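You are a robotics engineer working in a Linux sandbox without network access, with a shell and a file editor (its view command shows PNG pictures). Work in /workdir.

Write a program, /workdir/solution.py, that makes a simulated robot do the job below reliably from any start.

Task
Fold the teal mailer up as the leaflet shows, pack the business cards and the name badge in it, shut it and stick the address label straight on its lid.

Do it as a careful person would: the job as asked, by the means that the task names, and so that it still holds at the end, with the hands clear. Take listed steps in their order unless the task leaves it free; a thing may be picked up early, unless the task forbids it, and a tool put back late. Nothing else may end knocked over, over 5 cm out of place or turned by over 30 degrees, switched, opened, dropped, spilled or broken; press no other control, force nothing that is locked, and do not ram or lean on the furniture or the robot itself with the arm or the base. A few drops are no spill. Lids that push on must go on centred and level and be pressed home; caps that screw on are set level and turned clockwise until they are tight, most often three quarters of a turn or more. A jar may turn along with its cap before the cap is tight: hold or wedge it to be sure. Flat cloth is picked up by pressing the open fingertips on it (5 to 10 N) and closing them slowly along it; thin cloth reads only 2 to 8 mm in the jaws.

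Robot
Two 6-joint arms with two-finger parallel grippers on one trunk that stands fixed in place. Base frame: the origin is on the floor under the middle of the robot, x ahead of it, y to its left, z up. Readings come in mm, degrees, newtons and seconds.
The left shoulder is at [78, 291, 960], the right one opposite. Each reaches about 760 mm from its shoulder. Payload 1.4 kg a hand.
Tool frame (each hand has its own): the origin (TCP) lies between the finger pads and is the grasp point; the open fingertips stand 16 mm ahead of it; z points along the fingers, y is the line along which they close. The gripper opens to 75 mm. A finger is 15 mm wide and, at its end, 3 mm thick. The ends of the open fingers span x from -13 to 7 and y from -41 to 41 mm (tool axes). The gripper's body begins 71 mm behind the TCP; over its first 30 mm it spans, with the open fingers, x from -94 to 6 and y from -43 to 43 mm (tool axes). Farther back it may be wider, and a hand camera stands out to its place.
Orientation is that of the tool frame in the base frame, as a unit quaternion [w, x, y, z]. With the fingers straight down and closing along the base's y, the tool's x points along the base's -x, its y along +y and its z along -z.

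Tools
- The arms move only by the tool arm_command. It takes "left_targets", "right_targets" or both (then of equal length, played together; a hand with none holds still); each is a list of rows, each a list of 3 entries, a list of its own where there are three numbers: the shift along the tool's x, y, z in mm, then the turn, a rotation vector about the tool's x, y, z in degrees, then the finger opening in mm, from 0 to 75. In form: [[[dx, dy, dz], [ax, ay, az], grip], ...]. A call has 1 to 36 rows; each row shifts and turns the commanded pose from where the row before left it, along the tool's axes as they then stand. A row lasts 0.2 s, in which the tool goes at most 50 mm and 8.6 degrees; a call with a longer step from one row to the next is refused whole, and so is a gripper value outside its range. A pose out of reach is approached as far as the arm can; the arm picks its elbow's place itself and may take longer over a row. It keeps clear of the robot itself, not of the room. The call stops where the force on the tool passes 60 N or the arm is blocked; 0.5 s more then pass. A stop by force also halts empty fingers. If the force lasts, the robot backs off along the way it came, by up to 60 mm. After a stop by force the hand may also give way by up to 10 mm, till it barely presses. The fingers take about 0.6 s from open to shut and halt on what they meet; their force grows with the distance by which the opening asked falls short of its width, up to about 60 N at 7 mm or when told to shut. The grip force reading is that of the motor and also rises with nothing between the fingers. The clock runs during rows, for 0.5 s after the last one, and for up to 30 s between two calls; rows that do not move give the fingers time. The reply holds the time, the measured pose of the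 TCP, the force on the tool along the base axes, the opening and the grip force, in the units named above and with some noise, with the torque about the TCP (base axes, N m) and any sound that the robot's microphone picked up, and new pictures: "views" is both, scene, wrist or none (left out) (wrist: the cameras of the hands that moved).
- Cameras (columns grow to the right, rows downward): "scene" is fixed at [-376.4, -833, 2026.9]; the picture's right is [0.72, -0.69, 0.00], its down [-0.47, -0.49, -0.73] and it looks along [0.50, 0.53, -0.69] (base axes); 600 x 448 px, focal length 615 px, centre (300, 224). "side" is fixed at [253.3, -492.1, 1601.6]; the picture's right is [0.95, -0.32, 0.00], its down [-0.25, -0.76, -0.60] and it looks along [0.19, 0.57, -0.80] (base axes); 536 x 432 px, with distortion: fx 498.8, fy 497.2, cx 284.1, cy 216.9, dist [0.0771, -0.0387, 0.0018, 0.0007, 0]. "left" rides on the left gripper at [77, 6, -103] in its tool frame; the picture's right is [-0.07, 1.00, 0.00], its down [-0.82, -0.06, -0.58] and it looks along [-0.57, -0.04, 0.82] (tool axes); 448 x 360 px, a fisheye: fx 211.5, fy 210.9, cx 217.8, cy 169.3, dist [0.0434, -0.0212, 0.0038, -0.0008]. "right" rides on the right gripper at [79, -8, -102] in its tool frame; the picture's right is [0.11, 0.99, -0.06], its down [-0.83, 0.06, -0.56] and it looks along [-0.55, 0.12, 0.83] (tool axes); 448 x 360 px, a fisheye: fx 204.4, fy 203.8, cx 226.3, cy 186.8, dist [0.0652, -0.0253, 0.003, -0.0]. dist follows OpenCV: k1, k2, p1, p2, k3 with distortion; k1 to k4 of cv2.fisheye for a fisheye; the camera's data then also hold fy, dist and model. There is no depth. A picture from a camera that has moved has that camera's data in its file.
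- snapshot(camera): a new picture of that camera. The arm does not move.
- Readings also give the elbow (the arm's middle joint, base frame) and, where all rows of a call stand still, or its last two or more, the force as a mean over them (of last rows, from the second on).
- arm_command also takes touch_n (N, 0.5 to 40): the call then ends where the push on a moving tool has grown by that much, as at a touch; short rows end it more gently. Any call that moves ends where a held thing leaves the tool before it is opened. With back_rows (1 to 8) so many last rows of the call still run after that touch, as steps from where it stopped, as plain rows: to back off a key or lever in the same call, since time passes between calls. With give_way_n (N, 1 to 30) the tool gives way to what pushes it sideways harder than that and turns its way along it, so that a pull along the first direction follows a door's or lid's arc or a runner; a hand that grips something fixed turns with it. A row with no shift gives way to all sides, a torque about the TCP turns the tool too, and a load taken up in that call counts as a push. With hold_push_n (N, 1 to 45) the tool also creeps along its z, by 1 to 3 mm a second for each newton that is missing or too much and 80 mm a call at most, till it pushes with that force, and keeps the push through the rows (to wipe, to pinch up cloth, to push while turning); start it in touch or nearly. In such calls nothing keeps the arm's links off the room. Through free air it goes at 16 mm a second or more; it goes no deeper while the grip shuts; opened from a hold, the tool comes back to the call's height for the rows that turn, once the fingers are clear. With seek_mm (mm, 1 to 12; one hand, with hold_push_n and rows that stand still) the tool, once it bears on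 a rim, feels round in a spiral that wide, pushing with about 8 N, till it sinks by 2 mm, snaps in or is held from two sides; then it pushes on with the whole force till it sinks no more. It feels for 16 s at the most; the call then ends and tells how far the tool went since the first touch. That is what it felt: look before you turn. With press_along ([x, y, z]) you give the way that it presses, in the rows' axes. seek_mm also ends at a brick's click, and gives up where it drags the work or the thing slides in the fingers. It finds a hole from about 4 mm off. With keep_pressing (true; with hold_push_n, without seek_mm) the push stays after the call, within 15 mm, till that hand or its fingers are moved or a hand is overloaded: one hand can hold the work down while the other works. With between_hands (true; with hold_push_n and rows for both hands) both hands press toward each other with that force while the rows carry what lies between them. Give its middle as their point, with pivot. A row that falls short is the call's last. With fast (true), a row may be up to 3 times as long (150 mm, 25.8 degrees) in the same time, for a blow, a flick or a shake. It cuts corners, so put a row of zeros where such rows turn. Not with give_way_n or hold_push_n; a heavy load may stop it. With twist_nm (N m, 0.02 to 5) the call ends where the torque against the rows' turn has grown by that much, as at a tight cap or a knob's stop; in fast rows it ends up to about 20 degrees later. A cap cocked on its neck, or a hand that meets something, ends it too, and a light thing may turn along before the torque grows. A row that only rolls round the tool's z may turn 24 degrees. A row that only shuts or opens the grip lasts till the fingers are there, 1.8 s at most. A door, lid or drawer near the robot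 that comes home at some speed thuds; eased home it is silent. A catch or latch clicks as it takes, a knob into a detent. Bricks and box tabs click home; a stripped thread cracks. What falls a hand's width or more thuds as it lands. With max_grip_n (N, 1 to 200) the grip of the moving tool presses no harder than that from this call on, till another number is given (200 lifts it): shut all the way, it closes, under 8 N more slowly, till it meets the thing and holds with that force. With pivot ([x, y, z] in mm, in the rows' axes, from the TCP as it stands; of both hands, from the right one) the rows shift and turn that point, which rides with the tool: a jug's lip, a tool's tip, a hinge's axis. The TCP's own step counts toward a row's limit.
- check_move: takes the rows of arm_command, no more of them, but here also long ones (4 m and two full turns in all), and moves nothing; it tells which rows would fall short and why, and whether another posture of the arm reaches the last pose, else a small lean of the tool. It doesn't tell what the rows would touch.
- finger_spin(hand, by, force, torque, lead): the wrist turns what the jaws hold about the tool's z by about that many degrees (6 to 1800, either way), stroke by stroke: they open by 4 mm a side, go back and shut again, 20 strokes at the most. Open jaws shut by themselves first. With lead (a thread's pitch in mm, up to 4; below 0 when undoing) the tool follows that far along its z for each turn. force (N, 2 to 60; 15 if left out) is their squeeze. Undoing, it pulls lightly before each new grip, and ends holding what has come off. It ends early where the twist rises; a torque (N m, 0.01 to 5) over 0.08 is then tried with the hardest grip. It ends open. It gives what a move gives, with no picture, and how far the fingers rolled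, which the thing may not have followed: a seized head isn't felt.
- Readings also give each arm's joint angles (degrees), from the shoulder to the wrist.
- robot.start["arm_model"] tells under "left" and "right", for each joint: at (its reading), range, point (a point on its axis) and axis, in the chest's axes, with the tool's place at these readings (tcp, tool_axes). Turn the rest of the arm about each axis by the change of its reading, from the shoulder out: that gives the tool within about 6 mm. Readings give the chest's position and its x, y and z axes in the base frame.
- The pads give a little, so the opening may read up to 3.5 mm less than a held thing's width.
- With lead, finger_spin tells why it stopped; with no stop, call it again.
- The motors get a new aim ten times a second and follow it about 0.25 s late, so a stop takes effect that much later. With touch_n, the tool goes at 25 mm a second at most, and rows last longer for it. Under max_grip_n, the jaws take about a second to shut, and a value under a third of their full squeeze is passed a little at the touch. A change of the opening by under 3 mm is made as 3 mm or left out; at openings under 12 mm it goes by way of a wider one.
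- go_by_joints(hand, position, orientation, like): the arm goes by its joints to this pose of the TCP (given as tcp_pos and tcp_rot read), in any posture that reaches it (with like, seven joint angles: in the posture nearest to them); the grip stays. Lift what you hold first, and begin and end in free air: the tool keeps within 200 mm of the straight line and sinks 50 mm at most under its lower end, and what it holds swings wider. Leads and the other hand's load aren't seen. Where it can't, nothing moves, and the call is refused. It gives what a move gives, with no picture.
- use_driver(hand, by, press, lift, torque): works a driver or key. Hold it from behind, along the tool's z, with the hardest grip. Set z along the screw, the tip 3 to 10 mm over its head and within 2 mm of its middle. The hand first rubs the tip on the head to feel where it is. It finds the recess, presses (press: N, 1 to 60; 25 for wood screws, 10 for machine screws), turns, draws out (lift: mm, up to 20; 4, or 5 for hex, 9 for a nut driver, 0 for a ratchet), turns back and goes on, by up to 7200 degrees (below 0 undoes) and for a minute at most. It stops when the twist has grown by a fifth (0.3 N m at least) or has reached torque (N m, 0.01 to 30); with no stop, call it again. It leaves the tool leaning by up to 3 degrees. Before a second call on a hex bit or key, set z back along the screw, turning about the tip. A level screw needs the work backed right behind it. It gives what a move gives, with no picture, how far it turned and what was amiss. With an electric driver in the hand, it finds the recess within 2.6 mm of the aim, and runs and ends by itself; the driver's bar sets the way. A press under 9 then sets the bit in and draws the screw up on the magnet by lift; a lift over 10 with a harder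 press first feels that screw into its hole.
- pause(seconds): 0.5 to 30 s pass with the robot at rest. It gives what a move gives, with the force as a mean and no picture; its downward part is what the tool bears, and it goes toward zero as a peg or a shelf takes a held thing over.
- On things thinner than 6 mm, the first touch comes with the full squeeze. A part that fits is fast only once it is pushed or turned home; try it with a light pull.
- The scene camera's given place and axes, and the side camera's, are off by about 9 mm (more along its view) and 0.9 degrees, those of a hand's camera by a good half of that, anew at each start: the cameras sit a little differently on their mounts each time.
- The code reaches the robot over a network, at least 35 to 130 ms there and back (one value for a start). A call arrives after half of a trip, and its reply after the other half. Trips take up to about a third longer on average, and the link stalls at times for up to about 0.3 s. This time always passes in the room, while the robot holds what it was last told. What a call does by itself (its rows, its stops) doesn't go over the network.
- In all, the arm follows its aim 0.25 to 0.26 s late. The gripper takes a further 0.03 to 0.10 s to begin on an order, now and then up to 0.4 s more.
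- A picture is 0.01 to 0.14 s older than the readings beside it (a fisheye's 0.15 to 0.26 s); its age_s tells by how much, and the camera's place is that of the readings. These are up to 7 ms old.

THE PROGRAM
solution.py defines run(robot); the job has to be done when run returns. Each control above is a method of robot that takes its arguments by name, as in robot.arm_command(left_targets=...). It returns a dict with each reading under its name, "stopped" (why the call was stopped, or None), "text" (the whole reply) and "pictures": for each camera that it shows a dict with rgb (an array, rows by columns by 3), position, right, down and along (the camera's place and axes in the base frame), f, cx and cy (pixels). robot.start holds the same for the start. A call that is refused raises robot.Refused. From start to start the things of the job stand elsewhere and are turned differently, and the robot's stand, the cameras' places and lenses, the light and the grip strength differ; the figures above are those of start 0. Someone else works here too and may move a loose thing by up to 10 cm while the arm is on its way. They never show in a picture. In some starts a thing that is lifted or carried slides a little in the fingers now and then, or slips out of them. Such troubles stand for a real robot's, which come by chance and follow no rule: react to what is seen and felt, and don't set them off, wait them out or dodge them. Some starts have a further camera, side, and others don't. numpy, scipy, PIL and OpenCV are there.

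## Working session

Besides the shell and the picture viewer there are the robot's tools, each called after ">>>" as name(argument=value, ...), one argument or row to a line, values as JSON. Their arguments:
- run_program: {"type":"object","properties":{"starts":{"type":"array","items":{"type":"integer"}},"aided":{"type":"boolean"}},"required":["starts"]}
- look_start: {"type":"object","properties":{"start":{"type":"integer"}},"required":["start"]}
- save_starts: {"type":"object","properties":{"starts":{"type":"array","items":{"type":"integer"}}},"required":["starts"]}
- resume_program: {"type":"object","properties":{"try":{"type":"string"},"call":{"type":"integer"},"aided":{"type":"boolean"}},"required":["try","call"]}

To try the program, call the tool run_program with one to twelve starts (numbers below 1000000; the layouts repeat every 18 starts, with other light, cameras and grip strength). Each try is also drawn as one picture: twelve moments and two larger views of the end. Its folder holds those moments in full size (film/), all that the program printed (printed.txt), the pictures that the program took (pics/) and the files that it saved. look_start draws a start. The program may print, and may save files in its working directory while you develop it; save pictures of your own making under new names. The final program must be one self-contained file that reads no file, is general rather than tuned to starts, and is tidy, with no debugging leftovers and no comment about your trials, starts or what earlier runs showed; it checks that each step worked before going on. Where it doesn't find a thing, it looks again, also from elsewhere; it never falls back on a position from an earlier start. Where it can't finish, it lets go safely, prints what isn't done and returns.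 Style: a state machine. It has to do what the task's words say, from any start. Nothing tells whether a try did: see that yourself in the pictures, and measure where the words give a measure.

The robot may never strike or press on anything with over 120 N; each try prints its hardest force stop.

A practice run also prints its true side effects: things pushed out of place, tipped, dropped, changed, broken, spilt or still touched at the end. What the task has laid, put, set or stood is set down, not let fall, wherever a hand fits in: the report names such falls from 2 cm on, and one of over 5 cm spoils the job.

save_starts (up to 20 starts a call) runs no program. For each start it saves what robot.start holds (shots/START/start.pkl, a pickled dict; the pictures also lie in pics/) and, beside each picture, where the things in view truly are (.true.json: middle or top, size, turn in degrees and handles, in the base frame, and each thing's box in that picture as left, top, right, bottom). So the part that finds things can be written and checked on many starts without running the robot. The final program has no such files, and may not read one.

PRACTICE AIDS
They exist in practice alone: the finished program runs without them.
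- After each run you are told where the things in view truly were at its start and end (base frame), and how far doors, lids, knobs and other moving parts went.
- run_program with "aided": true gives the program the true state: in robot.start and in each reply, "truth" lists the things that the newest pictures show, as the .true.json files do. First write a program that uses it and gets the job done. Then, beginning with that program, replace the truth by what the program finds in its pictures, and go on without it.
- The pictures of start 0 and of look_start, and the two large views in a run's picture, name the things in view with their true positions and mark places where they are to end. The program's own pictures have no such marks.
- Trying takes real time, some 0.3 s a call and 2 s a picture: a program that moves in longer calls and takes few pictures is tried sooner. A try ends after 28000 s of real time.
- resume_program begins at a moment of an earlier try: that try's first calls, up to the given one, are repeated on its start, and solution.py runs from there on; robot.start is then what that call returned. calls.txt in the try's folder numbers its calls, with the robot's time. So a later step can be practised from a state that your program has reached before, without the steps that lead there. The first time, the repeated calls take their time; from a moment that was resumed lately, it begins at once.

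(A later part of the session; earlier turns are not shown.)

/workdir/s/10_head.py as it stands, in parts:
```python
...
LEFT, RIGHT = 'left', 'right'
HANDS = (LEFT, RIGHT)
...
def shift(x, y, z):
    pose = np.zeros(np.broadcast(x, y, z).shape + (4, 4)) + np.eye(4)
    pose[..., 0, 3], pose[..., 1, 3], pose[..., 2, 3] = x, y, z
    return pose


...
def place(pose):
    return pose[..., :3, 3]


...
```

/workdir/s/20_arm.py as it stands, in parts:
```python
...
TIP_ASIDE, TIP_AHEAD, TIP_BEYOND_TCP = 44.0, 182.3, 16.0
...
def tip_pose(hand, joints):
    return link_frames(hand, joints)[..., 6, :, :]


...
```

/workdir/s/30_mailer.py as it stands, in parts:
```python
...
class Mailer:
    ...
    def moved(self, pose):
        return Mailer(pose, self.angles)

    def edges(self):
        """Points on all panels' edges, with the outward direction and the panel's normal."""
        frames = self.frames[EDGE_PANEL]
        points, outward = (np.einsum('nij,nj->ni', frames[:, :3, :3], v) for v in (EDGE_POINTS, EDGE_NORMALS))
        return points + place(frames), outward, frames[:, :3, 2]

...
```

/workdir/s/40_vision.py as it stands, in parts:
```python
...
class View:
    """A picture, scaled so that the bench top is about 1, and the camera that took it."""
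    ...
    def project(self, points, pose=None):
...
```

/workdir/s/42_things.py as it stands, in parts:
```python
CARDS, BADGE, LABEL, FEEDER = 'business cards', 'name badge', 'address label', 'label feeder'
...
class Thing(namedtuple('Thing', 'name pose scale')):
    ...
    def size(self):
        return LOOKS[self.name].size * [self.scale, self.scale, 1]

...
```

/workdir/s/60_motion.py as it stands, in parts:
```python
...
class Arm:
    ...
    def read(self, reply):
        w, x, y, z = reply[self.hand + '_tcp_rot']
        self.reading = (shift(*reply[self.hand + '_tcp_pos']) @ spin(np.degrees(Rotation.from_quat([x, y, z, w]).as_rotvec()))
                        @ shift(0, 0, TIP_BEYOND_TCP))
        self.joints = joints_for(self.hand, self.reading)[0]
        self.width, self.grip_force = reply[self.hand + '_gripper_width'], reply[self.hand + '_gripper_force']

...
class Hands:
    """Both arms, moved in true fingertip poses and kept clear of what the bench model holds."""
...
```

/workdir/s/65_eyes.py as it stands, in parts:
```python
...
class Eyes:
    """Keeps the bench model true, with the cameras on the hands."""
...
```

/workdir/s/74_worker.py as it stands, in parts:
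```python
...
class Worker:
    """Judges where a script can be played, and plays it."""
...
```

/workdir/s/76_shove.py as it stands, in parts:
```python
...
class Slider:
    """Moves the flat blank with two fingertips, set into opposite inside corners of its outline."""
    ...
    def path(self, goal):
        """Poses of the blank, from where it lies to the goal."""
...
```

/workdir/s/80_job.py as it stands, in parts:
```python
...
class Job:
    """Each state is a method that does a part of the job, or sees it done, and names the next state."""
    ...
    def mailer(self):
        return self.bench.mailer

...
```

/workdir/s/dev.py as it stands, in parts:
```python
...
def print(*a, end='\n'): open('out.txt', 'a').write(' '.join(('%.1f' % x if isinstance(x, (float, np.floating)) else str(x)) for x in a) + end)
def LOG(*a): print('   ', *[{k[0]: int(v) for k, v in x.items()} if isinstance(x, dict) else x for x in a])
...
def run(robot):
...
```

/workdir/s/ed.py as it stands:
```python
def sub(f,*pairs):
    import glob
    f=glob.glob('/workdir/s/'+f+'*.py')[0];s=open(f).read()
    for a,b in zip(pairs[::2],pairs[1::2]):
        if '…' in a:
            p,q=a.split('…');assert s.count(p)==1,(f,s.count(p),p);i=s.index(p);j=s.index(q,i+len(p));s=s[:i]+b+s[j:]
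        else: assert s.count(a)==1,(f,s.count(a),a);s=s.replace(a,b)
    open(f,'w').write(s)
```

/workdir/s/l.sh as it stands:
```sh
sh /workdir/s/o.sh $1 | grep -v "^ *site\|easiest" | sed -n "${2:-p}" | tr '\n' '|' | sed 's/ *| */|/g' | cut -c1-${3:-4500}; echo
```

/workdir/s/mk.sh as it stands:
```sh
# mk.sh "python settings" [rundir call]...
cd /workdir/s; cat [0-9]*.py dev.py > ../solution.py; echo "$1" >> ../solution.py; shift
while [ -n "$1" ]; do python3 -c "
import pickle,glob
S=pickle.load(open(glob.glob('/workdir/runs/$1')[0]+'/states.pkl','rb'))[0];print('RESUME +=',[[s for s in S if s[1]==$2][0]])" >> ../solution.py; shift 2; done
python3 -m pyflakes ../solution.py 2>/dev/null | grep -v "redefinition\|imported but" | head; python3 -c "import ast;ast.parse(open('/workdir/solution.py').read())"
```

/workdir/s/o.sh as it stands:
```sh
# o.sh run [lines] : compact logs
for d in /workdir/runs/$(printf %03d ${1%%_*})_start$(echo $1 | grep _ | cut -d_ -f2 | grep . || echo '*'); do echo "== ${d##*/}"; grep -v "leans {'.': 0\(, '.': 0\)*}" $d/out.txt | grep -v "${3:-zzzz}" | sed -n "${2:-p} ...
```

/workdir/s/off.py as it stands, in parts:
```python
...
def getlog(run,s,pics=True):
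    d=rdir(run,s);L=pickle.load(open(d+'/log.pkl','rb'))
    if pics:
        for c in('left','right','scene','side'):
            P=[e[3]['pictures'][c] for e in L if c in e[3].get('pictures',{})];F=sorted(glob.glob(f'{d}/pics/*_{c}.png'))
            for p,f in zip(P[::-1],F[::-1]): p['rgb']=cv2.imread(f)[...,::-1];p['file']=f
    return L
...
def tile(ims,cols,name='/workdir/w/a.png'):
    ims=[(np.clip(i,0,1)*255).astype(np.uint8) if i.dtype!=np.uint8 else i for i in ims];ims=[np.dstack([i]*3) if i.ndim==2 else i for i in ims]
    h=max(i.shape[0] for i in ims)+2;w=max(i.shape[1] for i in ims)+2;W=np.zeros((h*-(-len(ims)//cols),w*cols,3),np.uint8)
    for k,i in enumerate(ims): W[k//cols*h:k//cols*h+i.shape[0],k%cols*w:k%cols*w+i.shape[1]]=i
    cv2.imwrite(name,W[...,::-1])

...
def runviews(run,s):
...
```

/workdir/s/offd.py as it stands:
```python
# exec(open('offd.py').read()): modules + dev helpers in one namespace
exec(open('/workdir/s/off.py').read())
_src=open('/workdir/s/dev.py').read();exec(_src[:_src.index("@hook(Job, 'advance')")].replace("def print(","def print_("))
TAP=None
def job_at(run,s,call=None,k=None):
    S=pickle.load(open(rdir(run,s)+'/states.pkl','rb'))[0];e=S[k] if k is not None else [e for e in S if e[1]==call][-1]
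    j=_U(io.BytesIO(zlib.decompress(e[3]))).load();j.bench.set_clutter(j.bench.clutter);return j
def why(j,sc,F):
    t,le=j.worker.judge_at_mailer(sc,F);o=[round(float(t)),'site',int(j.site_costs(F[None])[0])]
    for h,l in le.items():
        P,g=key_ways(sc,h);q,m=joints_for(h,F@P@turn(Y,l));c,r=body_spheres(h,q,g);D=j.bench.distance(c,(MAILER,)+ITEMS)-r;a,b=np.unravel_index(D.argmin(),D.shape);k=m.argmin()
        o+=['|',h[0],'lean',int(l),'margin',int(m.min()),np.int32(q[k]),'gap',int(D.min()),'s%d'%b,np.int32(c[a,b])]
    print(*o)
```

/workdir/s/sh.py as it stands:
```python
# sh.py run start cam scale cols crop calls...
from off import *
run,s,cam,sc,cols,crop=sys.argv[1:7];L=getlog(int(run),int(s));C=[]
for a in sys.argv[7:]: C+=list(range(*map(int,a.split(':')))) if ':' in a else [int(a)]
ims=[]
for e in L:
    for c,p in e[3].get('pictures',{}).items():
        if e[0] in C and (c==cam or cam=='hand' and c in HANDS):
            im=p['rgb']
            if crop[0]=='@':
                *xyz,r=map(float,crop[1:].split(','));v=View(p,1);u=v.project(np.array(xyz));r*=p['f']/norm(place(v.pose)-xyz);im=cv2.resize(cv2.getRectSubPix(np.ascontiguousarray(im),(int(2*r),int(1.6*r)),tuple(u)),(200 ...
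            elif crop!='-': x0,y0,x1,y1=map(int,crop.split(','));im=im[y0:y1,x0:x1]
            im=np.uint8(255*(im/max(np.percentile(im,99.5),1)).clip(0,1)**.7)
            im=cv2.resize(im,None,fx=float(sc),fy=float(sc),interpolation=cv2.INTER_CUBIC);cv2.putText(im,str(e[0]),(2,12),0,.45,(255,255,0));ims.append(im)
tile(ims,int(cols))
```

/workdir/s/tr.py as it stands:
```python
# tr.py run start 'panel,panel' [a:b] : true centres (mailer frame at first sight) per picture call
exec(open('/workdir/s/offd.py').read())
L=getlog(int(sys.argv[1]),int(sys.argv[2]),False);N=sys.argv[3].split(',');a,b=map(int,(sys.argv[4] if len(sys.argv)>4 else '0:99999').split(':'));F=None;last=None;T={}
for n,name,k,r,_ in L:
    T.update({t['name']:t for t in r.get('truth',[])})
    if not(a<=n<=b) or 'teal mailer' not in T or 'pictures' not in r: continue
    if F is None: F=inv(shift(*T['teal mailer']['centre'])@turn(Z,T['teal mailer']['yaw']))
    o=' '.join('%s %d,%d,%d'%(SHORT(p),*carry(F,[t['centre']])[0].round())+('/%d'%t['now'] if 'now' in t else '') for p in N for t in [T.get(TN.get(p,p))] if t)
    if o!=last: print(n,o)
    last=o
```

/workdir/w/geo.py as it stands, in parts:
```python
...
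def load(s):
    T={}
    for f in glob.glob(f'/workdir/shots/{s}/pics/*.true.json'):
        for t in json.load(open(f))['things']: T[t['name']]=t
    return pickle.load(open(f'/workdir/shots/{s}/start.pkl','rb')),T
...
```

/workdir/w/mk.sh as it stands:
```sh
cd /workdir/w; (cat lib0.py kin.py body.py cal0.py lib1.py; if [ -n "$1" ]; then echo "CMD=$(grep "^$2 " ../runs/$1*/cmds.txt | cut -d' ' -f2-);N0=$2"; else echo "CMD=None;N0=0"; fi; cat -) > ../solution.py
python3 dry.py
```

>>> resume_program(
  try="080_start5",
  call=517,
  aided=true,
)

```text
start 5: the program ran to its end; ended at 1093 s after 0 calls; force stops 0; side effects: none; picture: runs/081_start5/film.png
truly, at the start (base frame, mm): teal mailer middle [428.0, 38.0, 754.0], turned -95.0 degrees; business cards middle [471.0, -292.0, 762.0], turned 172.0 degrees; teal mailer inside top [432.0, 38.0, 755.0], turned -95.0 degrees; name badge middle [328.0, -326.0, 761.0], turned 157.0 degrees; address label middle [622.0, 307.0, 828.0], turned -91.0 degrees; teal mailer right front ear middle [334.0, -76.0, 754.0], turned to -0.0 degrees (shut 90.0, open 0.0); teal mailer right inner wall middle [410.0, -153.0, 754.0], turned to 0.0 degrees (shut 90.0, open 0.0); teal mailer right wall top middle [413.0, -122.0, 754.0], turned to 0.0 degrees (shut 90.0, open 0.0); teal mailer right outer wall middle [416.0, -91.0, 754.0], turned to 0.0 degrees (shut 90.0, open 0.0); teal mailer front wall middle [345.0, 46.0, 754.0], turned to 0.0 degrees (shut 90.0, open 0.0); teal mailer right back ear middle [498.0, -92.0, 754.0], turned to 0.0 degrees (shut 90.0, open 0.0); teal mailer back wall middle [512.0, 30.0, 754.0], turned to -0.0 degrees (shut 90.0, open 0.0); teal mailer right lid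 wing middle [585.0, -91.0, 754.0], turned to 0.0 degrees (shut 90.0, open 0.0); teal mailer left front ear middle [358.0, 168.0, 754.0], turned to -0.0 degrees (shut 90.0, open 0.0); teal mailer left inner wall middle [446.0, 229.0, 754.0], turned to 0.0 degrees (shut 90.0, open 0.0); teal mailer lid middle [594.0, 22.0, 754.0], turned to -0.0 degrees (shut 90.0, open 0.0)
truly, at the end (base frame, mm): teal mailer middle [436.0, -4.0, 754.0], turned -80.0 degrees; business cards middle [447.0, -36.0, 764.0], turned -169.0 degrees; teal mailer inside top [440.0, -3.0, 755.0], turned -80.0 degrees; name badge middle [442.0, 37.0, 763.0], turned -168.0 degrees; address label middle [622.0, 307.0, 828.0], turned -91.0 degrees; teal mailer tuck flap middle [472.0, 2.0, 932.0], turned to 62.8 degrees (shut 90.0, open 0.0); teal mailer right lid wing middle [487.0, -84.0, 868.0], turned to 103.2 degrees (shut 90.0, open 0.0); teal mailer left lid wing middle [457.0, 88.0, 868.0], turned to 103.2 degrees (shut 90.0, open 0.0); teal mailer lid middle [492.0, 6.0, 866.0], turned to -1.4 degrees (shut 90.0, open 0.0); teal mailer right wall top middle [453.0, -101.0, 812.0], turned to 87.7 degrees (shut 90.0, open 0.0); teal mailer right inner wall middle [453.0, -99.0, 784.0], turned to 92.3 degrees (shut 90.0, open 0.0); teal mailer right outer wall middle [454.0, -104.0, 783.0], turned to 89.6 degrees (shut 90.0, open 0.0); teal mailer left wall top middle [419.0, 93.0, 812.0], turned to 88.6 degrees (shut 90.0, open 0.0); teal mailer back wall middle [491.0, 5.0, 783.0], turned to 89.6 degrees (shut 90.0, open 0.0); teal mailer front wall middle [382.0, -14.0, 783.0], turned to 89.9 degrees (shut 90.0, open 0.0); teal mailer left inner wall middle [420.0, 91.0, 784.0], turned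 to 91.6 degrees (shut 90.0, open 0.0)
truly, parts that move: teal mailer right front ear turns from 90 (shut) to 0 (open) degrees: -0 at the start, -0 to -0 on the way, -0 at the end; teal mailer right inner wall turns from 90 (shut) to 0 (open) degrees: 0 at the start, 0 to 92.4 on the way, 92.3 at the end; teal mailer right wall top turns from 90 (shut) to 0 (open) degrees: 0 at the start, 0 to 87.7 on the way, 87.7 at the end; teal mailer right outer wall turns from 90 (shut) to 0 (open) degrees: 0 at the start, 0 to 89.6 on the way, 89.6 at the end; teal mailer front wall turns from 90 (shut) to 0 (open) degrees: 0 at the start, 0 to 89.9 on the way, 89.9 at the end; teal mailer right back ear turns from 90 (shut) to 0 (open) degrees: 0 at the start, 0 to 0 on the way, 0 at the end; teal mailer back wall turns from 90 (shut) to 0 (open) degrees: -0 at the start, -0 to 89.6 on the way, 89.6 at the end; teal mailer right lid wing turns from 90 (shut) to 0 (open) degrees: 0 at the start, 0 to 103.2 on the way, 103.2 at the end
```

```bash
cd /workdir/s; sh l.sh 81_5
```

```text
== 081_start5|#517 t1093 fold_flap|#517 t1093 shut|Traceback (most recent call last):|File "solution.py", line 1760, in advance|self.state = getattr(self, self.state)()|File "solution.py", line 2049, in shut|self.work_on_mailer([shut_script(hand, self.mailer) for hand in (RIGHT, LEFT)])|File "solution.py", line 1441, in shut_script|stages = [(2, 112, 38, 5, 42), (20, 115, 38, 15, 38), (45, 115, 38, 25, 39), (58, 115, 38, 30, 41),|(70, 114, 33, 26, 44), (76, 110, 24, 15, 48), (83, 102, 11, 6, 53)][(start > 12) + (start > 35):]|TypeError: slice indices must be integers or None or have an __index__ method||#517 t1093 real 0 cpu 0|
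```

```bash
cd /workdir/s && cat > /tmp/e.py <<'EOF'
from ed import sub
sub('70', "[(start > 12) + (start > 35):]", "[np.searchsorted((12, 35), start):]")
EOF
PYTHONPATH=. python3 /tmp/e.py
cat > dry.py <<'EOF'
# dry.py run start call : plays the job from a saved state on a kinematic stand-in, with blind eyes
exec(open('offd.py').read())
run_,s_,c_=map(int,sys.argv[1:4]);j=job_at(run_,s_,c_);L=getlog(run_,s_,False)
f=Job(type('R',(),{'start':dict([e[3] for e in L if 'left_tcp_pos' in e[3]][0],pictures={h:{'rgb':np.random.rand(30,30,3)} for h in HANDS}),'Refused':KeyboardInterrupt}))
for get in (lambda j:j,lambda j:j.bench,lambda j:j.hands,lambda j:j.eyes,lambda j:j.worker,lambda j:j.hands[LEFT],lambda j:j.hands[RIGHT]):
    for k,v in vars(get(f)).items(): vars(get(j)).setdefault(k,v)
class R:
    n=0;Refused=KeyboardInterrupt
    def pause(s,**k):
        s.n+=1;r={'stopped':None,'heard':'click' if j.state=='fold_sides' else ''}
        for h in HANDS:
            a=j.hands[h];P=tip_pose(h,a.wanted)@shift(0,0,-TIP_BEYOND_TCP);x,y,z,w=Rotation.from_matrix(P[:3,:3]).as_quat()
            r.update({h+'_tcp_pos':place(P),h+'_tcp_rot':[w,x,y,z],h+'_gripper_width':max(a.aim.grip,a.load.size[Y] if a.load and a.load.name!=LABEL else 0.2),h+'_gripper_force':14})
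        return r
    arm_command=pause
j.hands.robot=R();j.visits.clear()
op=Worker.play;Worker.play=lambda s,sc,*a,**k:op(s,[t._replace(width=None) for t in sc],*a,**k)
Hands.look=lambda s,h:None;Eyes.track=Eyes.confirm=lambda *a,**k:True;Eyes.spot=lambda s,n,v:s.bench.things[n]
osl=Slider.slide
def sl(s,p): osl(s,p);j.bench.mailer=j.mailer.moved(p[-1])
Slider.slide=sl
oa=Job.advance;Job.advance=lambda s:(print(s.state,end=' '),oa(s))
if len(sys.argv)>4: exec(sys.argv[4])
else: LOG=lambda *a:0
j.run();print(j.hands.robot.n)
EOF
python3 dry.py 80 5 517 && sh mk.sh "USE_TRUTH=True;VERBOSE=('fold_flap','shut','stick_label');PATIENCE=2;CHUNK=2;CHUNK_IF='JOB.state==\"shut\"';CAMS=('scene','own','other')" 080_start5 517
```

```text
shut shut stick_label 36
```

>>> resume_program(
  try="080_start5",
  call=517,
  aided=true,
)

```text
start 5: the program ran to its end; ended at 1242 s after 140 calls; force stops 0; side effects: none; picture: runs/082_start5/film.png
truly, at the start (base frame, mm): teal mailer middle [428.0, 38.0, 754.0], turned -95.0 degrees; business cards middle [471.0, -292.0, 762.0], turned 172.0 degrees; teal mailer inside top [432.0, 38.0, 755.0], turned -95.0 degrees; name badge middle [328.0, -326.0, 761.0], turned 157.0 degrees; address label middle [622.0, 307.0, 828.0], turned -91.0 degrees; teal mailer right front ear middle [334.0, -76.0, 754.0], turned to -0.0 degrees (shut 90.0, open 0.0); teal mailer right inner wall middle [410.0, -153.0, 754.0], turned to 0.0 degrees (shut 90.0, open 0.0); teal mailer right wall top middle [413.0, -122.0, 754.0], turned to 0.0 degrees (shut 90.0, open 0.0); teal mailer right outer wall middle [416.0, -91.0, 754.0], turned to 0.0 degrees (shut 90.0, open 0.0); teal mailer front wall middle [345.0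, 46.0, 754.0], turned to 0.0 degrees (shut 90.0, open 0.0); teal mailer right back ear middle [498.0, -92.0, 754.0], turned to 0.0 degrees (shut 90.0, open 0.0); teal mailer back wall middle [512.0, 30.0, 754.0], turned to -0.0 degrees (shut 90.0, open 0.0); teal mailer right lid wing middle [585.0, -91.0, 754.0], turned to 0.0 degrees (shut 90.0, open 0.0); teal mailer left front ear middle [358.0, 168.0, 754.0], turned to -0.0 degrees (shut 90.0, open 0.0); teal mailer left inner wall middle [446.0, 229.0, 754.0], turned to 0.0 degrees (shut 90.0, open 0.0); teal mailer lid middle [594.0, 22.0, 754.0], turned to -0.0 degrees (shut 90.0, open 0.0)
truly, at the end (base frame, mm): teal mailer middle [426.0, 2.0, 754.0], turned -75.0 degrees; business cards middle [442.0, -29.0, 764.0], turned -165.0 degrees; teal mailer inside top [430.0, 3.0, 755.0], turned -75.0 degrees; name badge middle [432.0, 43.0, 763.0], turned -164.0 degrees; address label middle [429.0, -11.0, 811.0], turned -75.0 degrees; teal mailer right wall top middle [451.0, -93.0, 812.0], turned to 87.6 degrees (shut 90.0, open 0.0); teal mailer left wall top middle [401.0, 98.0, 812.0], turned to 88.5 degrees (shut 90.0, open 0.0); teal mailer lid middle [426.0, 2.0, 810.0], turned to 91.4 degrees (shut 90.0, open 0.0); teal mailer right lid wing middle [448.0, -83.0, 789.0], turned to 103.0 degrees (shut 90.0, open 0.0); teal mailer right inner wall middle [450.0, -91.0, 784.0], turned to 92.2 degrees (shut 90.0, open 0.0); teal mailer left lid wing middle [403.0, 87.0, 789.0], turned to 103.0 degrees (shut 90.0, open 0.0); teal mailer right outer wall middle [452.0, -95.0, 783.0], turned to 89.6 degrees (shut 90.0, open 0.0); teal mailer left inner wall middle [401.0, 95.0, 784.0], turned to 91.5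 degrees (shut 90.0, open 0.0); teal mailer left outer wall middle [400.0, 100.0, 783.0], turned to 89.6 degrees (shut 90.0, open 0.0); teal mailer right front ear middle [421.0, -101.0, 782.0], turned to 89.5 degrees (shut 90.0, open 0.0); teal mailer back wall middle [479.0, 16.0, 783.0], turned to 90.8 degrees (shut 90.0, open 0.0)
truly, parts that move: teal mailer right front ear turns from 90 (shut) to 0 (open) degrees: -0 at the start, -0 to 89.5 on the way, 89.5 at the end; teal mailer right inner wall turns from 90 (shut) to 0 (open) degrees: 0 at the start, 0 to 92.3 on the way, 92.2 at the end; teal mailer right wall top turns from 90 (shut) to 0 (open) degrees: 0 at the start, 0 to 87.7 on the way, 87.6 at the end; teal mailer right outer wall turns from 90 (shut) to 0 (open) degrees: 0 at the start, 0 to 89.6 on the way, 89.6 at the end; teal mailer front wall turns from 90 (shut) to 0 (open) degrees: 0 at the start, 0 to 89.9 on the way, 89.4 at the end; teal mailer right back ear turns from 90 (shut) to 0 (open) degrees: 0 at the start, 0 to 89.5 on the way, 89.5 at the end; teal mailer back wall turns from 90 (shut) to 0 (open) degrees: -0 at the start, -0 to 91.3 on the way, 90.8 at the end; teal mailer right lid wing turns from 90 (shut) to 0 (open) degrees: 0 at the start, 0 to 103.2 on the way, 103 at the end
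```

```bash
cd /workdir/s; sh l.sh 82_5
```

```text
== 082_start5|#517 t1093 fold_flap|#517 t1093 shut|leans {'l': 0, 'r': -18}|.525 l e1,-2,0 w0.0 M0,0/0/0|.529 l e-1,-3,1 w0.0 M0,-2/1/0|.533 l e-2,-3,-1 w0.0 M0,-2/1/0|.540 r e-1,1,-1 w45.4 M0,-2/1/0|.544 r e-4,3,9 w41.6 M-2,-1/1/0 LID=5 fl=107|.548 r e-6,2,7 w37.8 M-3,-1/1/0 LID=15 fl=114|.552 r e-4,0,2 w41.0 M-4,2/1/0 LID=58 fl=113|.556 r e-4,1,0 w48.6 M-4,3/1/0 LID=80 fl=101|.560 r e-4,4,1 w53.1 M-5,4/2/0 LID=85 fl=94|.564 r e-2,6,0 w61.8 M-4,-6/3/0 LID=92 fl=88|.569 r e-2,-1,-3 w62.1 M-5,-13/5/0 LID=92 fl=88|.573 l e-1,-3,-2 w0.0 M-5,-13/5/0 LID=92 fl=88|.577 l e0,-1,0 w0.0 M-5,-13/5/0 LID=92 fl=88|T 414,-2,757/-75 fr=89 ba=91 LID=92 fl=88 lfe=90 lbe=90 lw=103 lo=90 lt=88 li=92 rfe=90 rbe=90 rw=103 ro=90 rt=88 ri=92|#581 t1154 shut|#581 t1154 stick_label|label 0 1 90 30|.588 l e0,0,1 w26.6 M0,0/0/0|.592 l e0,1,1 w23.4 M0,0/0/0|.596 l e0,0,1 w0.3 M0,0/0/0|~#597 address label [430 -14 872] -75 35|.600 l e0,1,1 w0.3 M0,0/0/0|.604 l e1,0,1 w0.3 M0,0/0/0|.611 r e0,0,0 w0.0 M0,0/0/0|.615 l e-2,1,1 w12.2 M0,0/0/0|.619 r e-3,0,-3 w0.0 M-1,0/0/0|.627 r e-3,1,-3 w0.0 M-1,1/0/0|.634 r e-2,0,-1 w0.0 M-2,1/0/0|.641 r e0,1,-2 w0.0 M-3,2/0/0|.647 r e-1,0,-3 w0.0 M-3,3/0/0|.653 r e-1,-1,-2 w0.0 M-3,4/0/0|T 417,2,757/-75|#657 t1242 real 170 cpu 4|
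```

```bash
cd /workdir/s && python3 sh.py 82 5 hand 1 3 - 578:582 587 595 599 603 656 657
```

```text
(no output)
```

View /workdir/w/a.png

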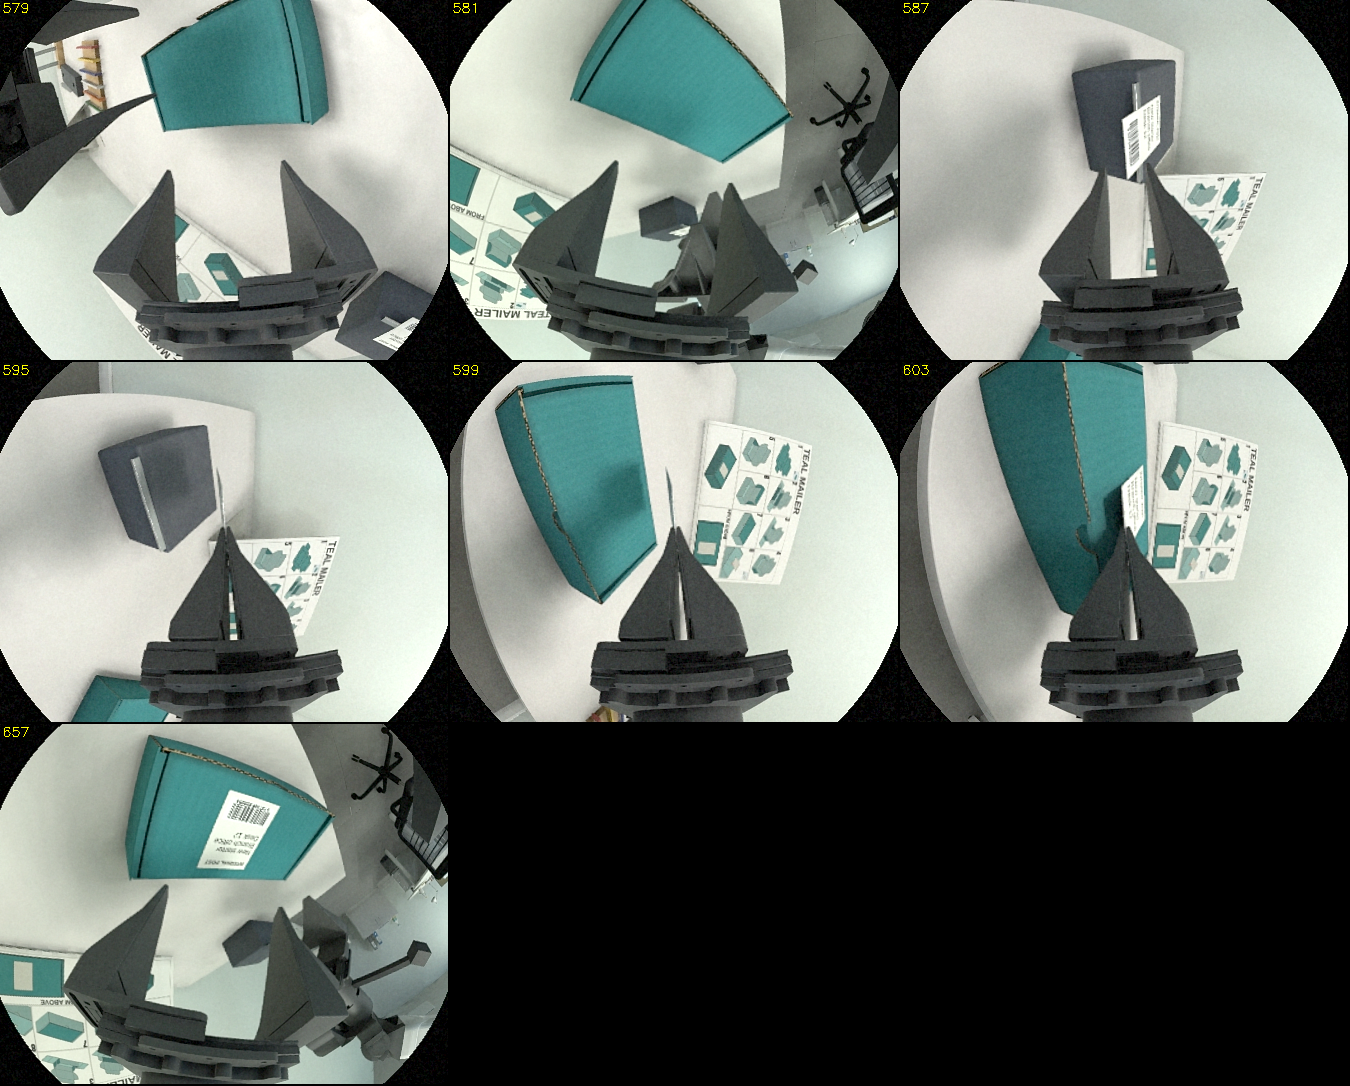

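```bash
cd /workdir/s && cat > mkdata.py <<'EOF'
# collects tracking cases of aided runs into /workdir/w/cases/*.pkl
exec(open('offd.py').read())
os.makedirs('/workdir/w/cases',exist_ok=True)
for d in sorted(glob.glob('/workdir/runs/*_start*')):
    run,s=map(int,os.path.basename(d).split('_start'));f=f'/workdir/w/cases/{run}_{s}.pkl'
    if run<56 or os.path.exists(f) or not os.path.exists(d+'/states.pkl'): continue
    tr=pickle.load(open(d+'/states.pkl','rb'))[1];C=[]
    if tr:
        L,arms,V=runviews(run,s);N={v.n:v for v in V}
        for ns,uns,g,t,st in tr:
            if all(n in N for n in ns): C.append(dict(id=f'{run}_{s}_{ns[-1]}',state=st,unsure=uns,guess=g,truth=t,views=[(N[n].file,N[n].lens,N[n].pose,arms[N[n].hand].white,N[n].hand,N[n].joints) for n in ns]))
    pickle.dump(C,open(f,'wb'));print(run,s,len(C),end=' | ')
EOF
cat >> offd.py <<'EOF'
def cases(pat='*'): return [c for f in sorted(glob.glob(f'/workdir/w/cases/{pat}.pkl'),key=lambda f:int(os.path.basename(f).split('_')[0])) for c in pickle.load(open(f,'rb'))]
def case_views(c):
    V=[]
    for f,lens,pose,white,hand,joints in c['views']:
        rgb=cv2.imread(f)[...,::-1];v=View(dict(lens,rgb=rgb,position=place(pose),along=pose[:3,2],right=pose[:3,0]),white);v.hand=hand;v.joints=joints;v.rgb=rgb;V.append(v)
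    return V
def drawn(v,*ms,crop=(40,0,408,250),k=1):
    im=np.uint8(255*(v.colour/1.15).clip(0,1)**.75);im=cv2.resize(im,None,fx=k,fy=k,interpolation=cv2.INTER_CUBIC)
    for m,col in zip(ms,((255,0,0),(255,255,0))):
        for x,y in ((v.project(m.edges()[0])+.5)*k-.5).round().astype(int):
            if 0<=y<im.shape[0] and 0<=x<im.shape[1]: im[y,x]=col
    return im[int(crop[1]*k):int(crop[3]*k),int(crop[0]*k):int(crop[2]*k)]
EOF
python3 mkdata.py; cat > /tmp/q.py <<'EOF'
exec(open('offd.py').read())
C={c['id']:c for c in cases()}
tile([drawn(v) for i in ('76_5_193','77_5_263','77_5_317','76_5_384','77_5_412','80_5_517') for v in case_views(C[i])],4)
EOF
python3 /tmp/q.py
```

```text
56 4 10 | 57 4 2 | 58 4 2 | 59 4 1 | 60 4 0 | 61 4 2 | 62 4 6 | 63 12 34 | 63 16 6 | 63 5 7 | 64 5 0 | 65 10 7 | 65 13 13 | 65 16 5 | 65 5 6 | 66 10 7 | 66 13 7 | 66 16 7 | 66 5 6 | 67 5 0 | 68 5 0 | 69 5 1 | 70 10 9 | 70 13 6 | 70 16 16 | 70 5 10 | 71 5 1 | 72 16 1 | 73 16 0 | 74 10 26 | 74 13 24 | 74 16 25 | 74 5 14 | 75 16 2 | 76 5 16 | 77 5 10 | 78 5 0 | 79 5 10 | 80 5 3 | 81 5 0 | 82 5 2 | 
```

View /workdir/w/a.png

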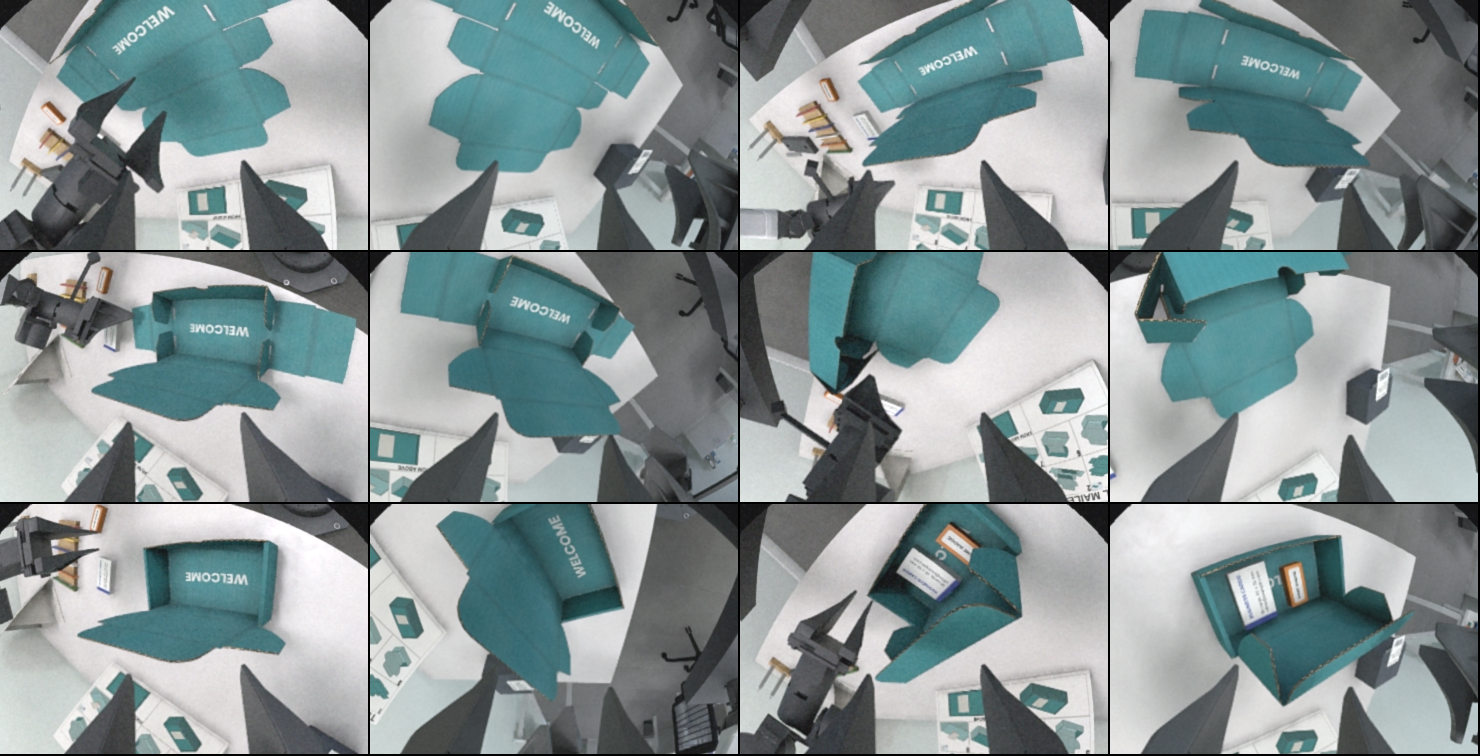

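```bash
cd /workdir/s && python3 sh.py 76 5 scene 1.5 3 @395,1,830,230 375 380 387 && cp ../w/a.png /tmp/a1.png && python3 sh.py 76 5 hand 0.67 3 - 381:385 393:396 && python3 -c "
import cv2,numpy as np
a=cv2.imread('/tmp/a1.png');b=cv2.imread('/workdir/w/a.png')[:243];w=min(a.shape[1],b.shape[1]);cv2.imwrite('/workdir/w/a.png',np.vstack([a[:,:w],b[:,:w]]))"; python3 tr.py 76 5 'floor,lid,flap,front' 379:388; ls ../runs/076_start5/pics | wc -l
```

```text
379 fl 0,0,0 LID 21,165,63/0 fl 26,169,143/1 fr -2,-16,64/80
380 fl -7,-10,2 LID 21,165,63/0 fl 26,169,143/1 fr -6,-11,68/80
381 fl -36,-32,7 LID -5,90,-45/0 fl 14,168,-45/1 fr -35,-21,73/80
385 fl -54,-46,-16 LID -5,90,-45/0 fl -1,151,59/1 fr -61,-75,38/89
386 fl -18,-2,-47 LID 0,91,57/0 fl 5,120,132/1 fr -29,-61,-19/80
388 fl 1,51,-45 LID 27,146,56/0 fl 35,176,130/1 fr -14,-7,-15/79
186
```

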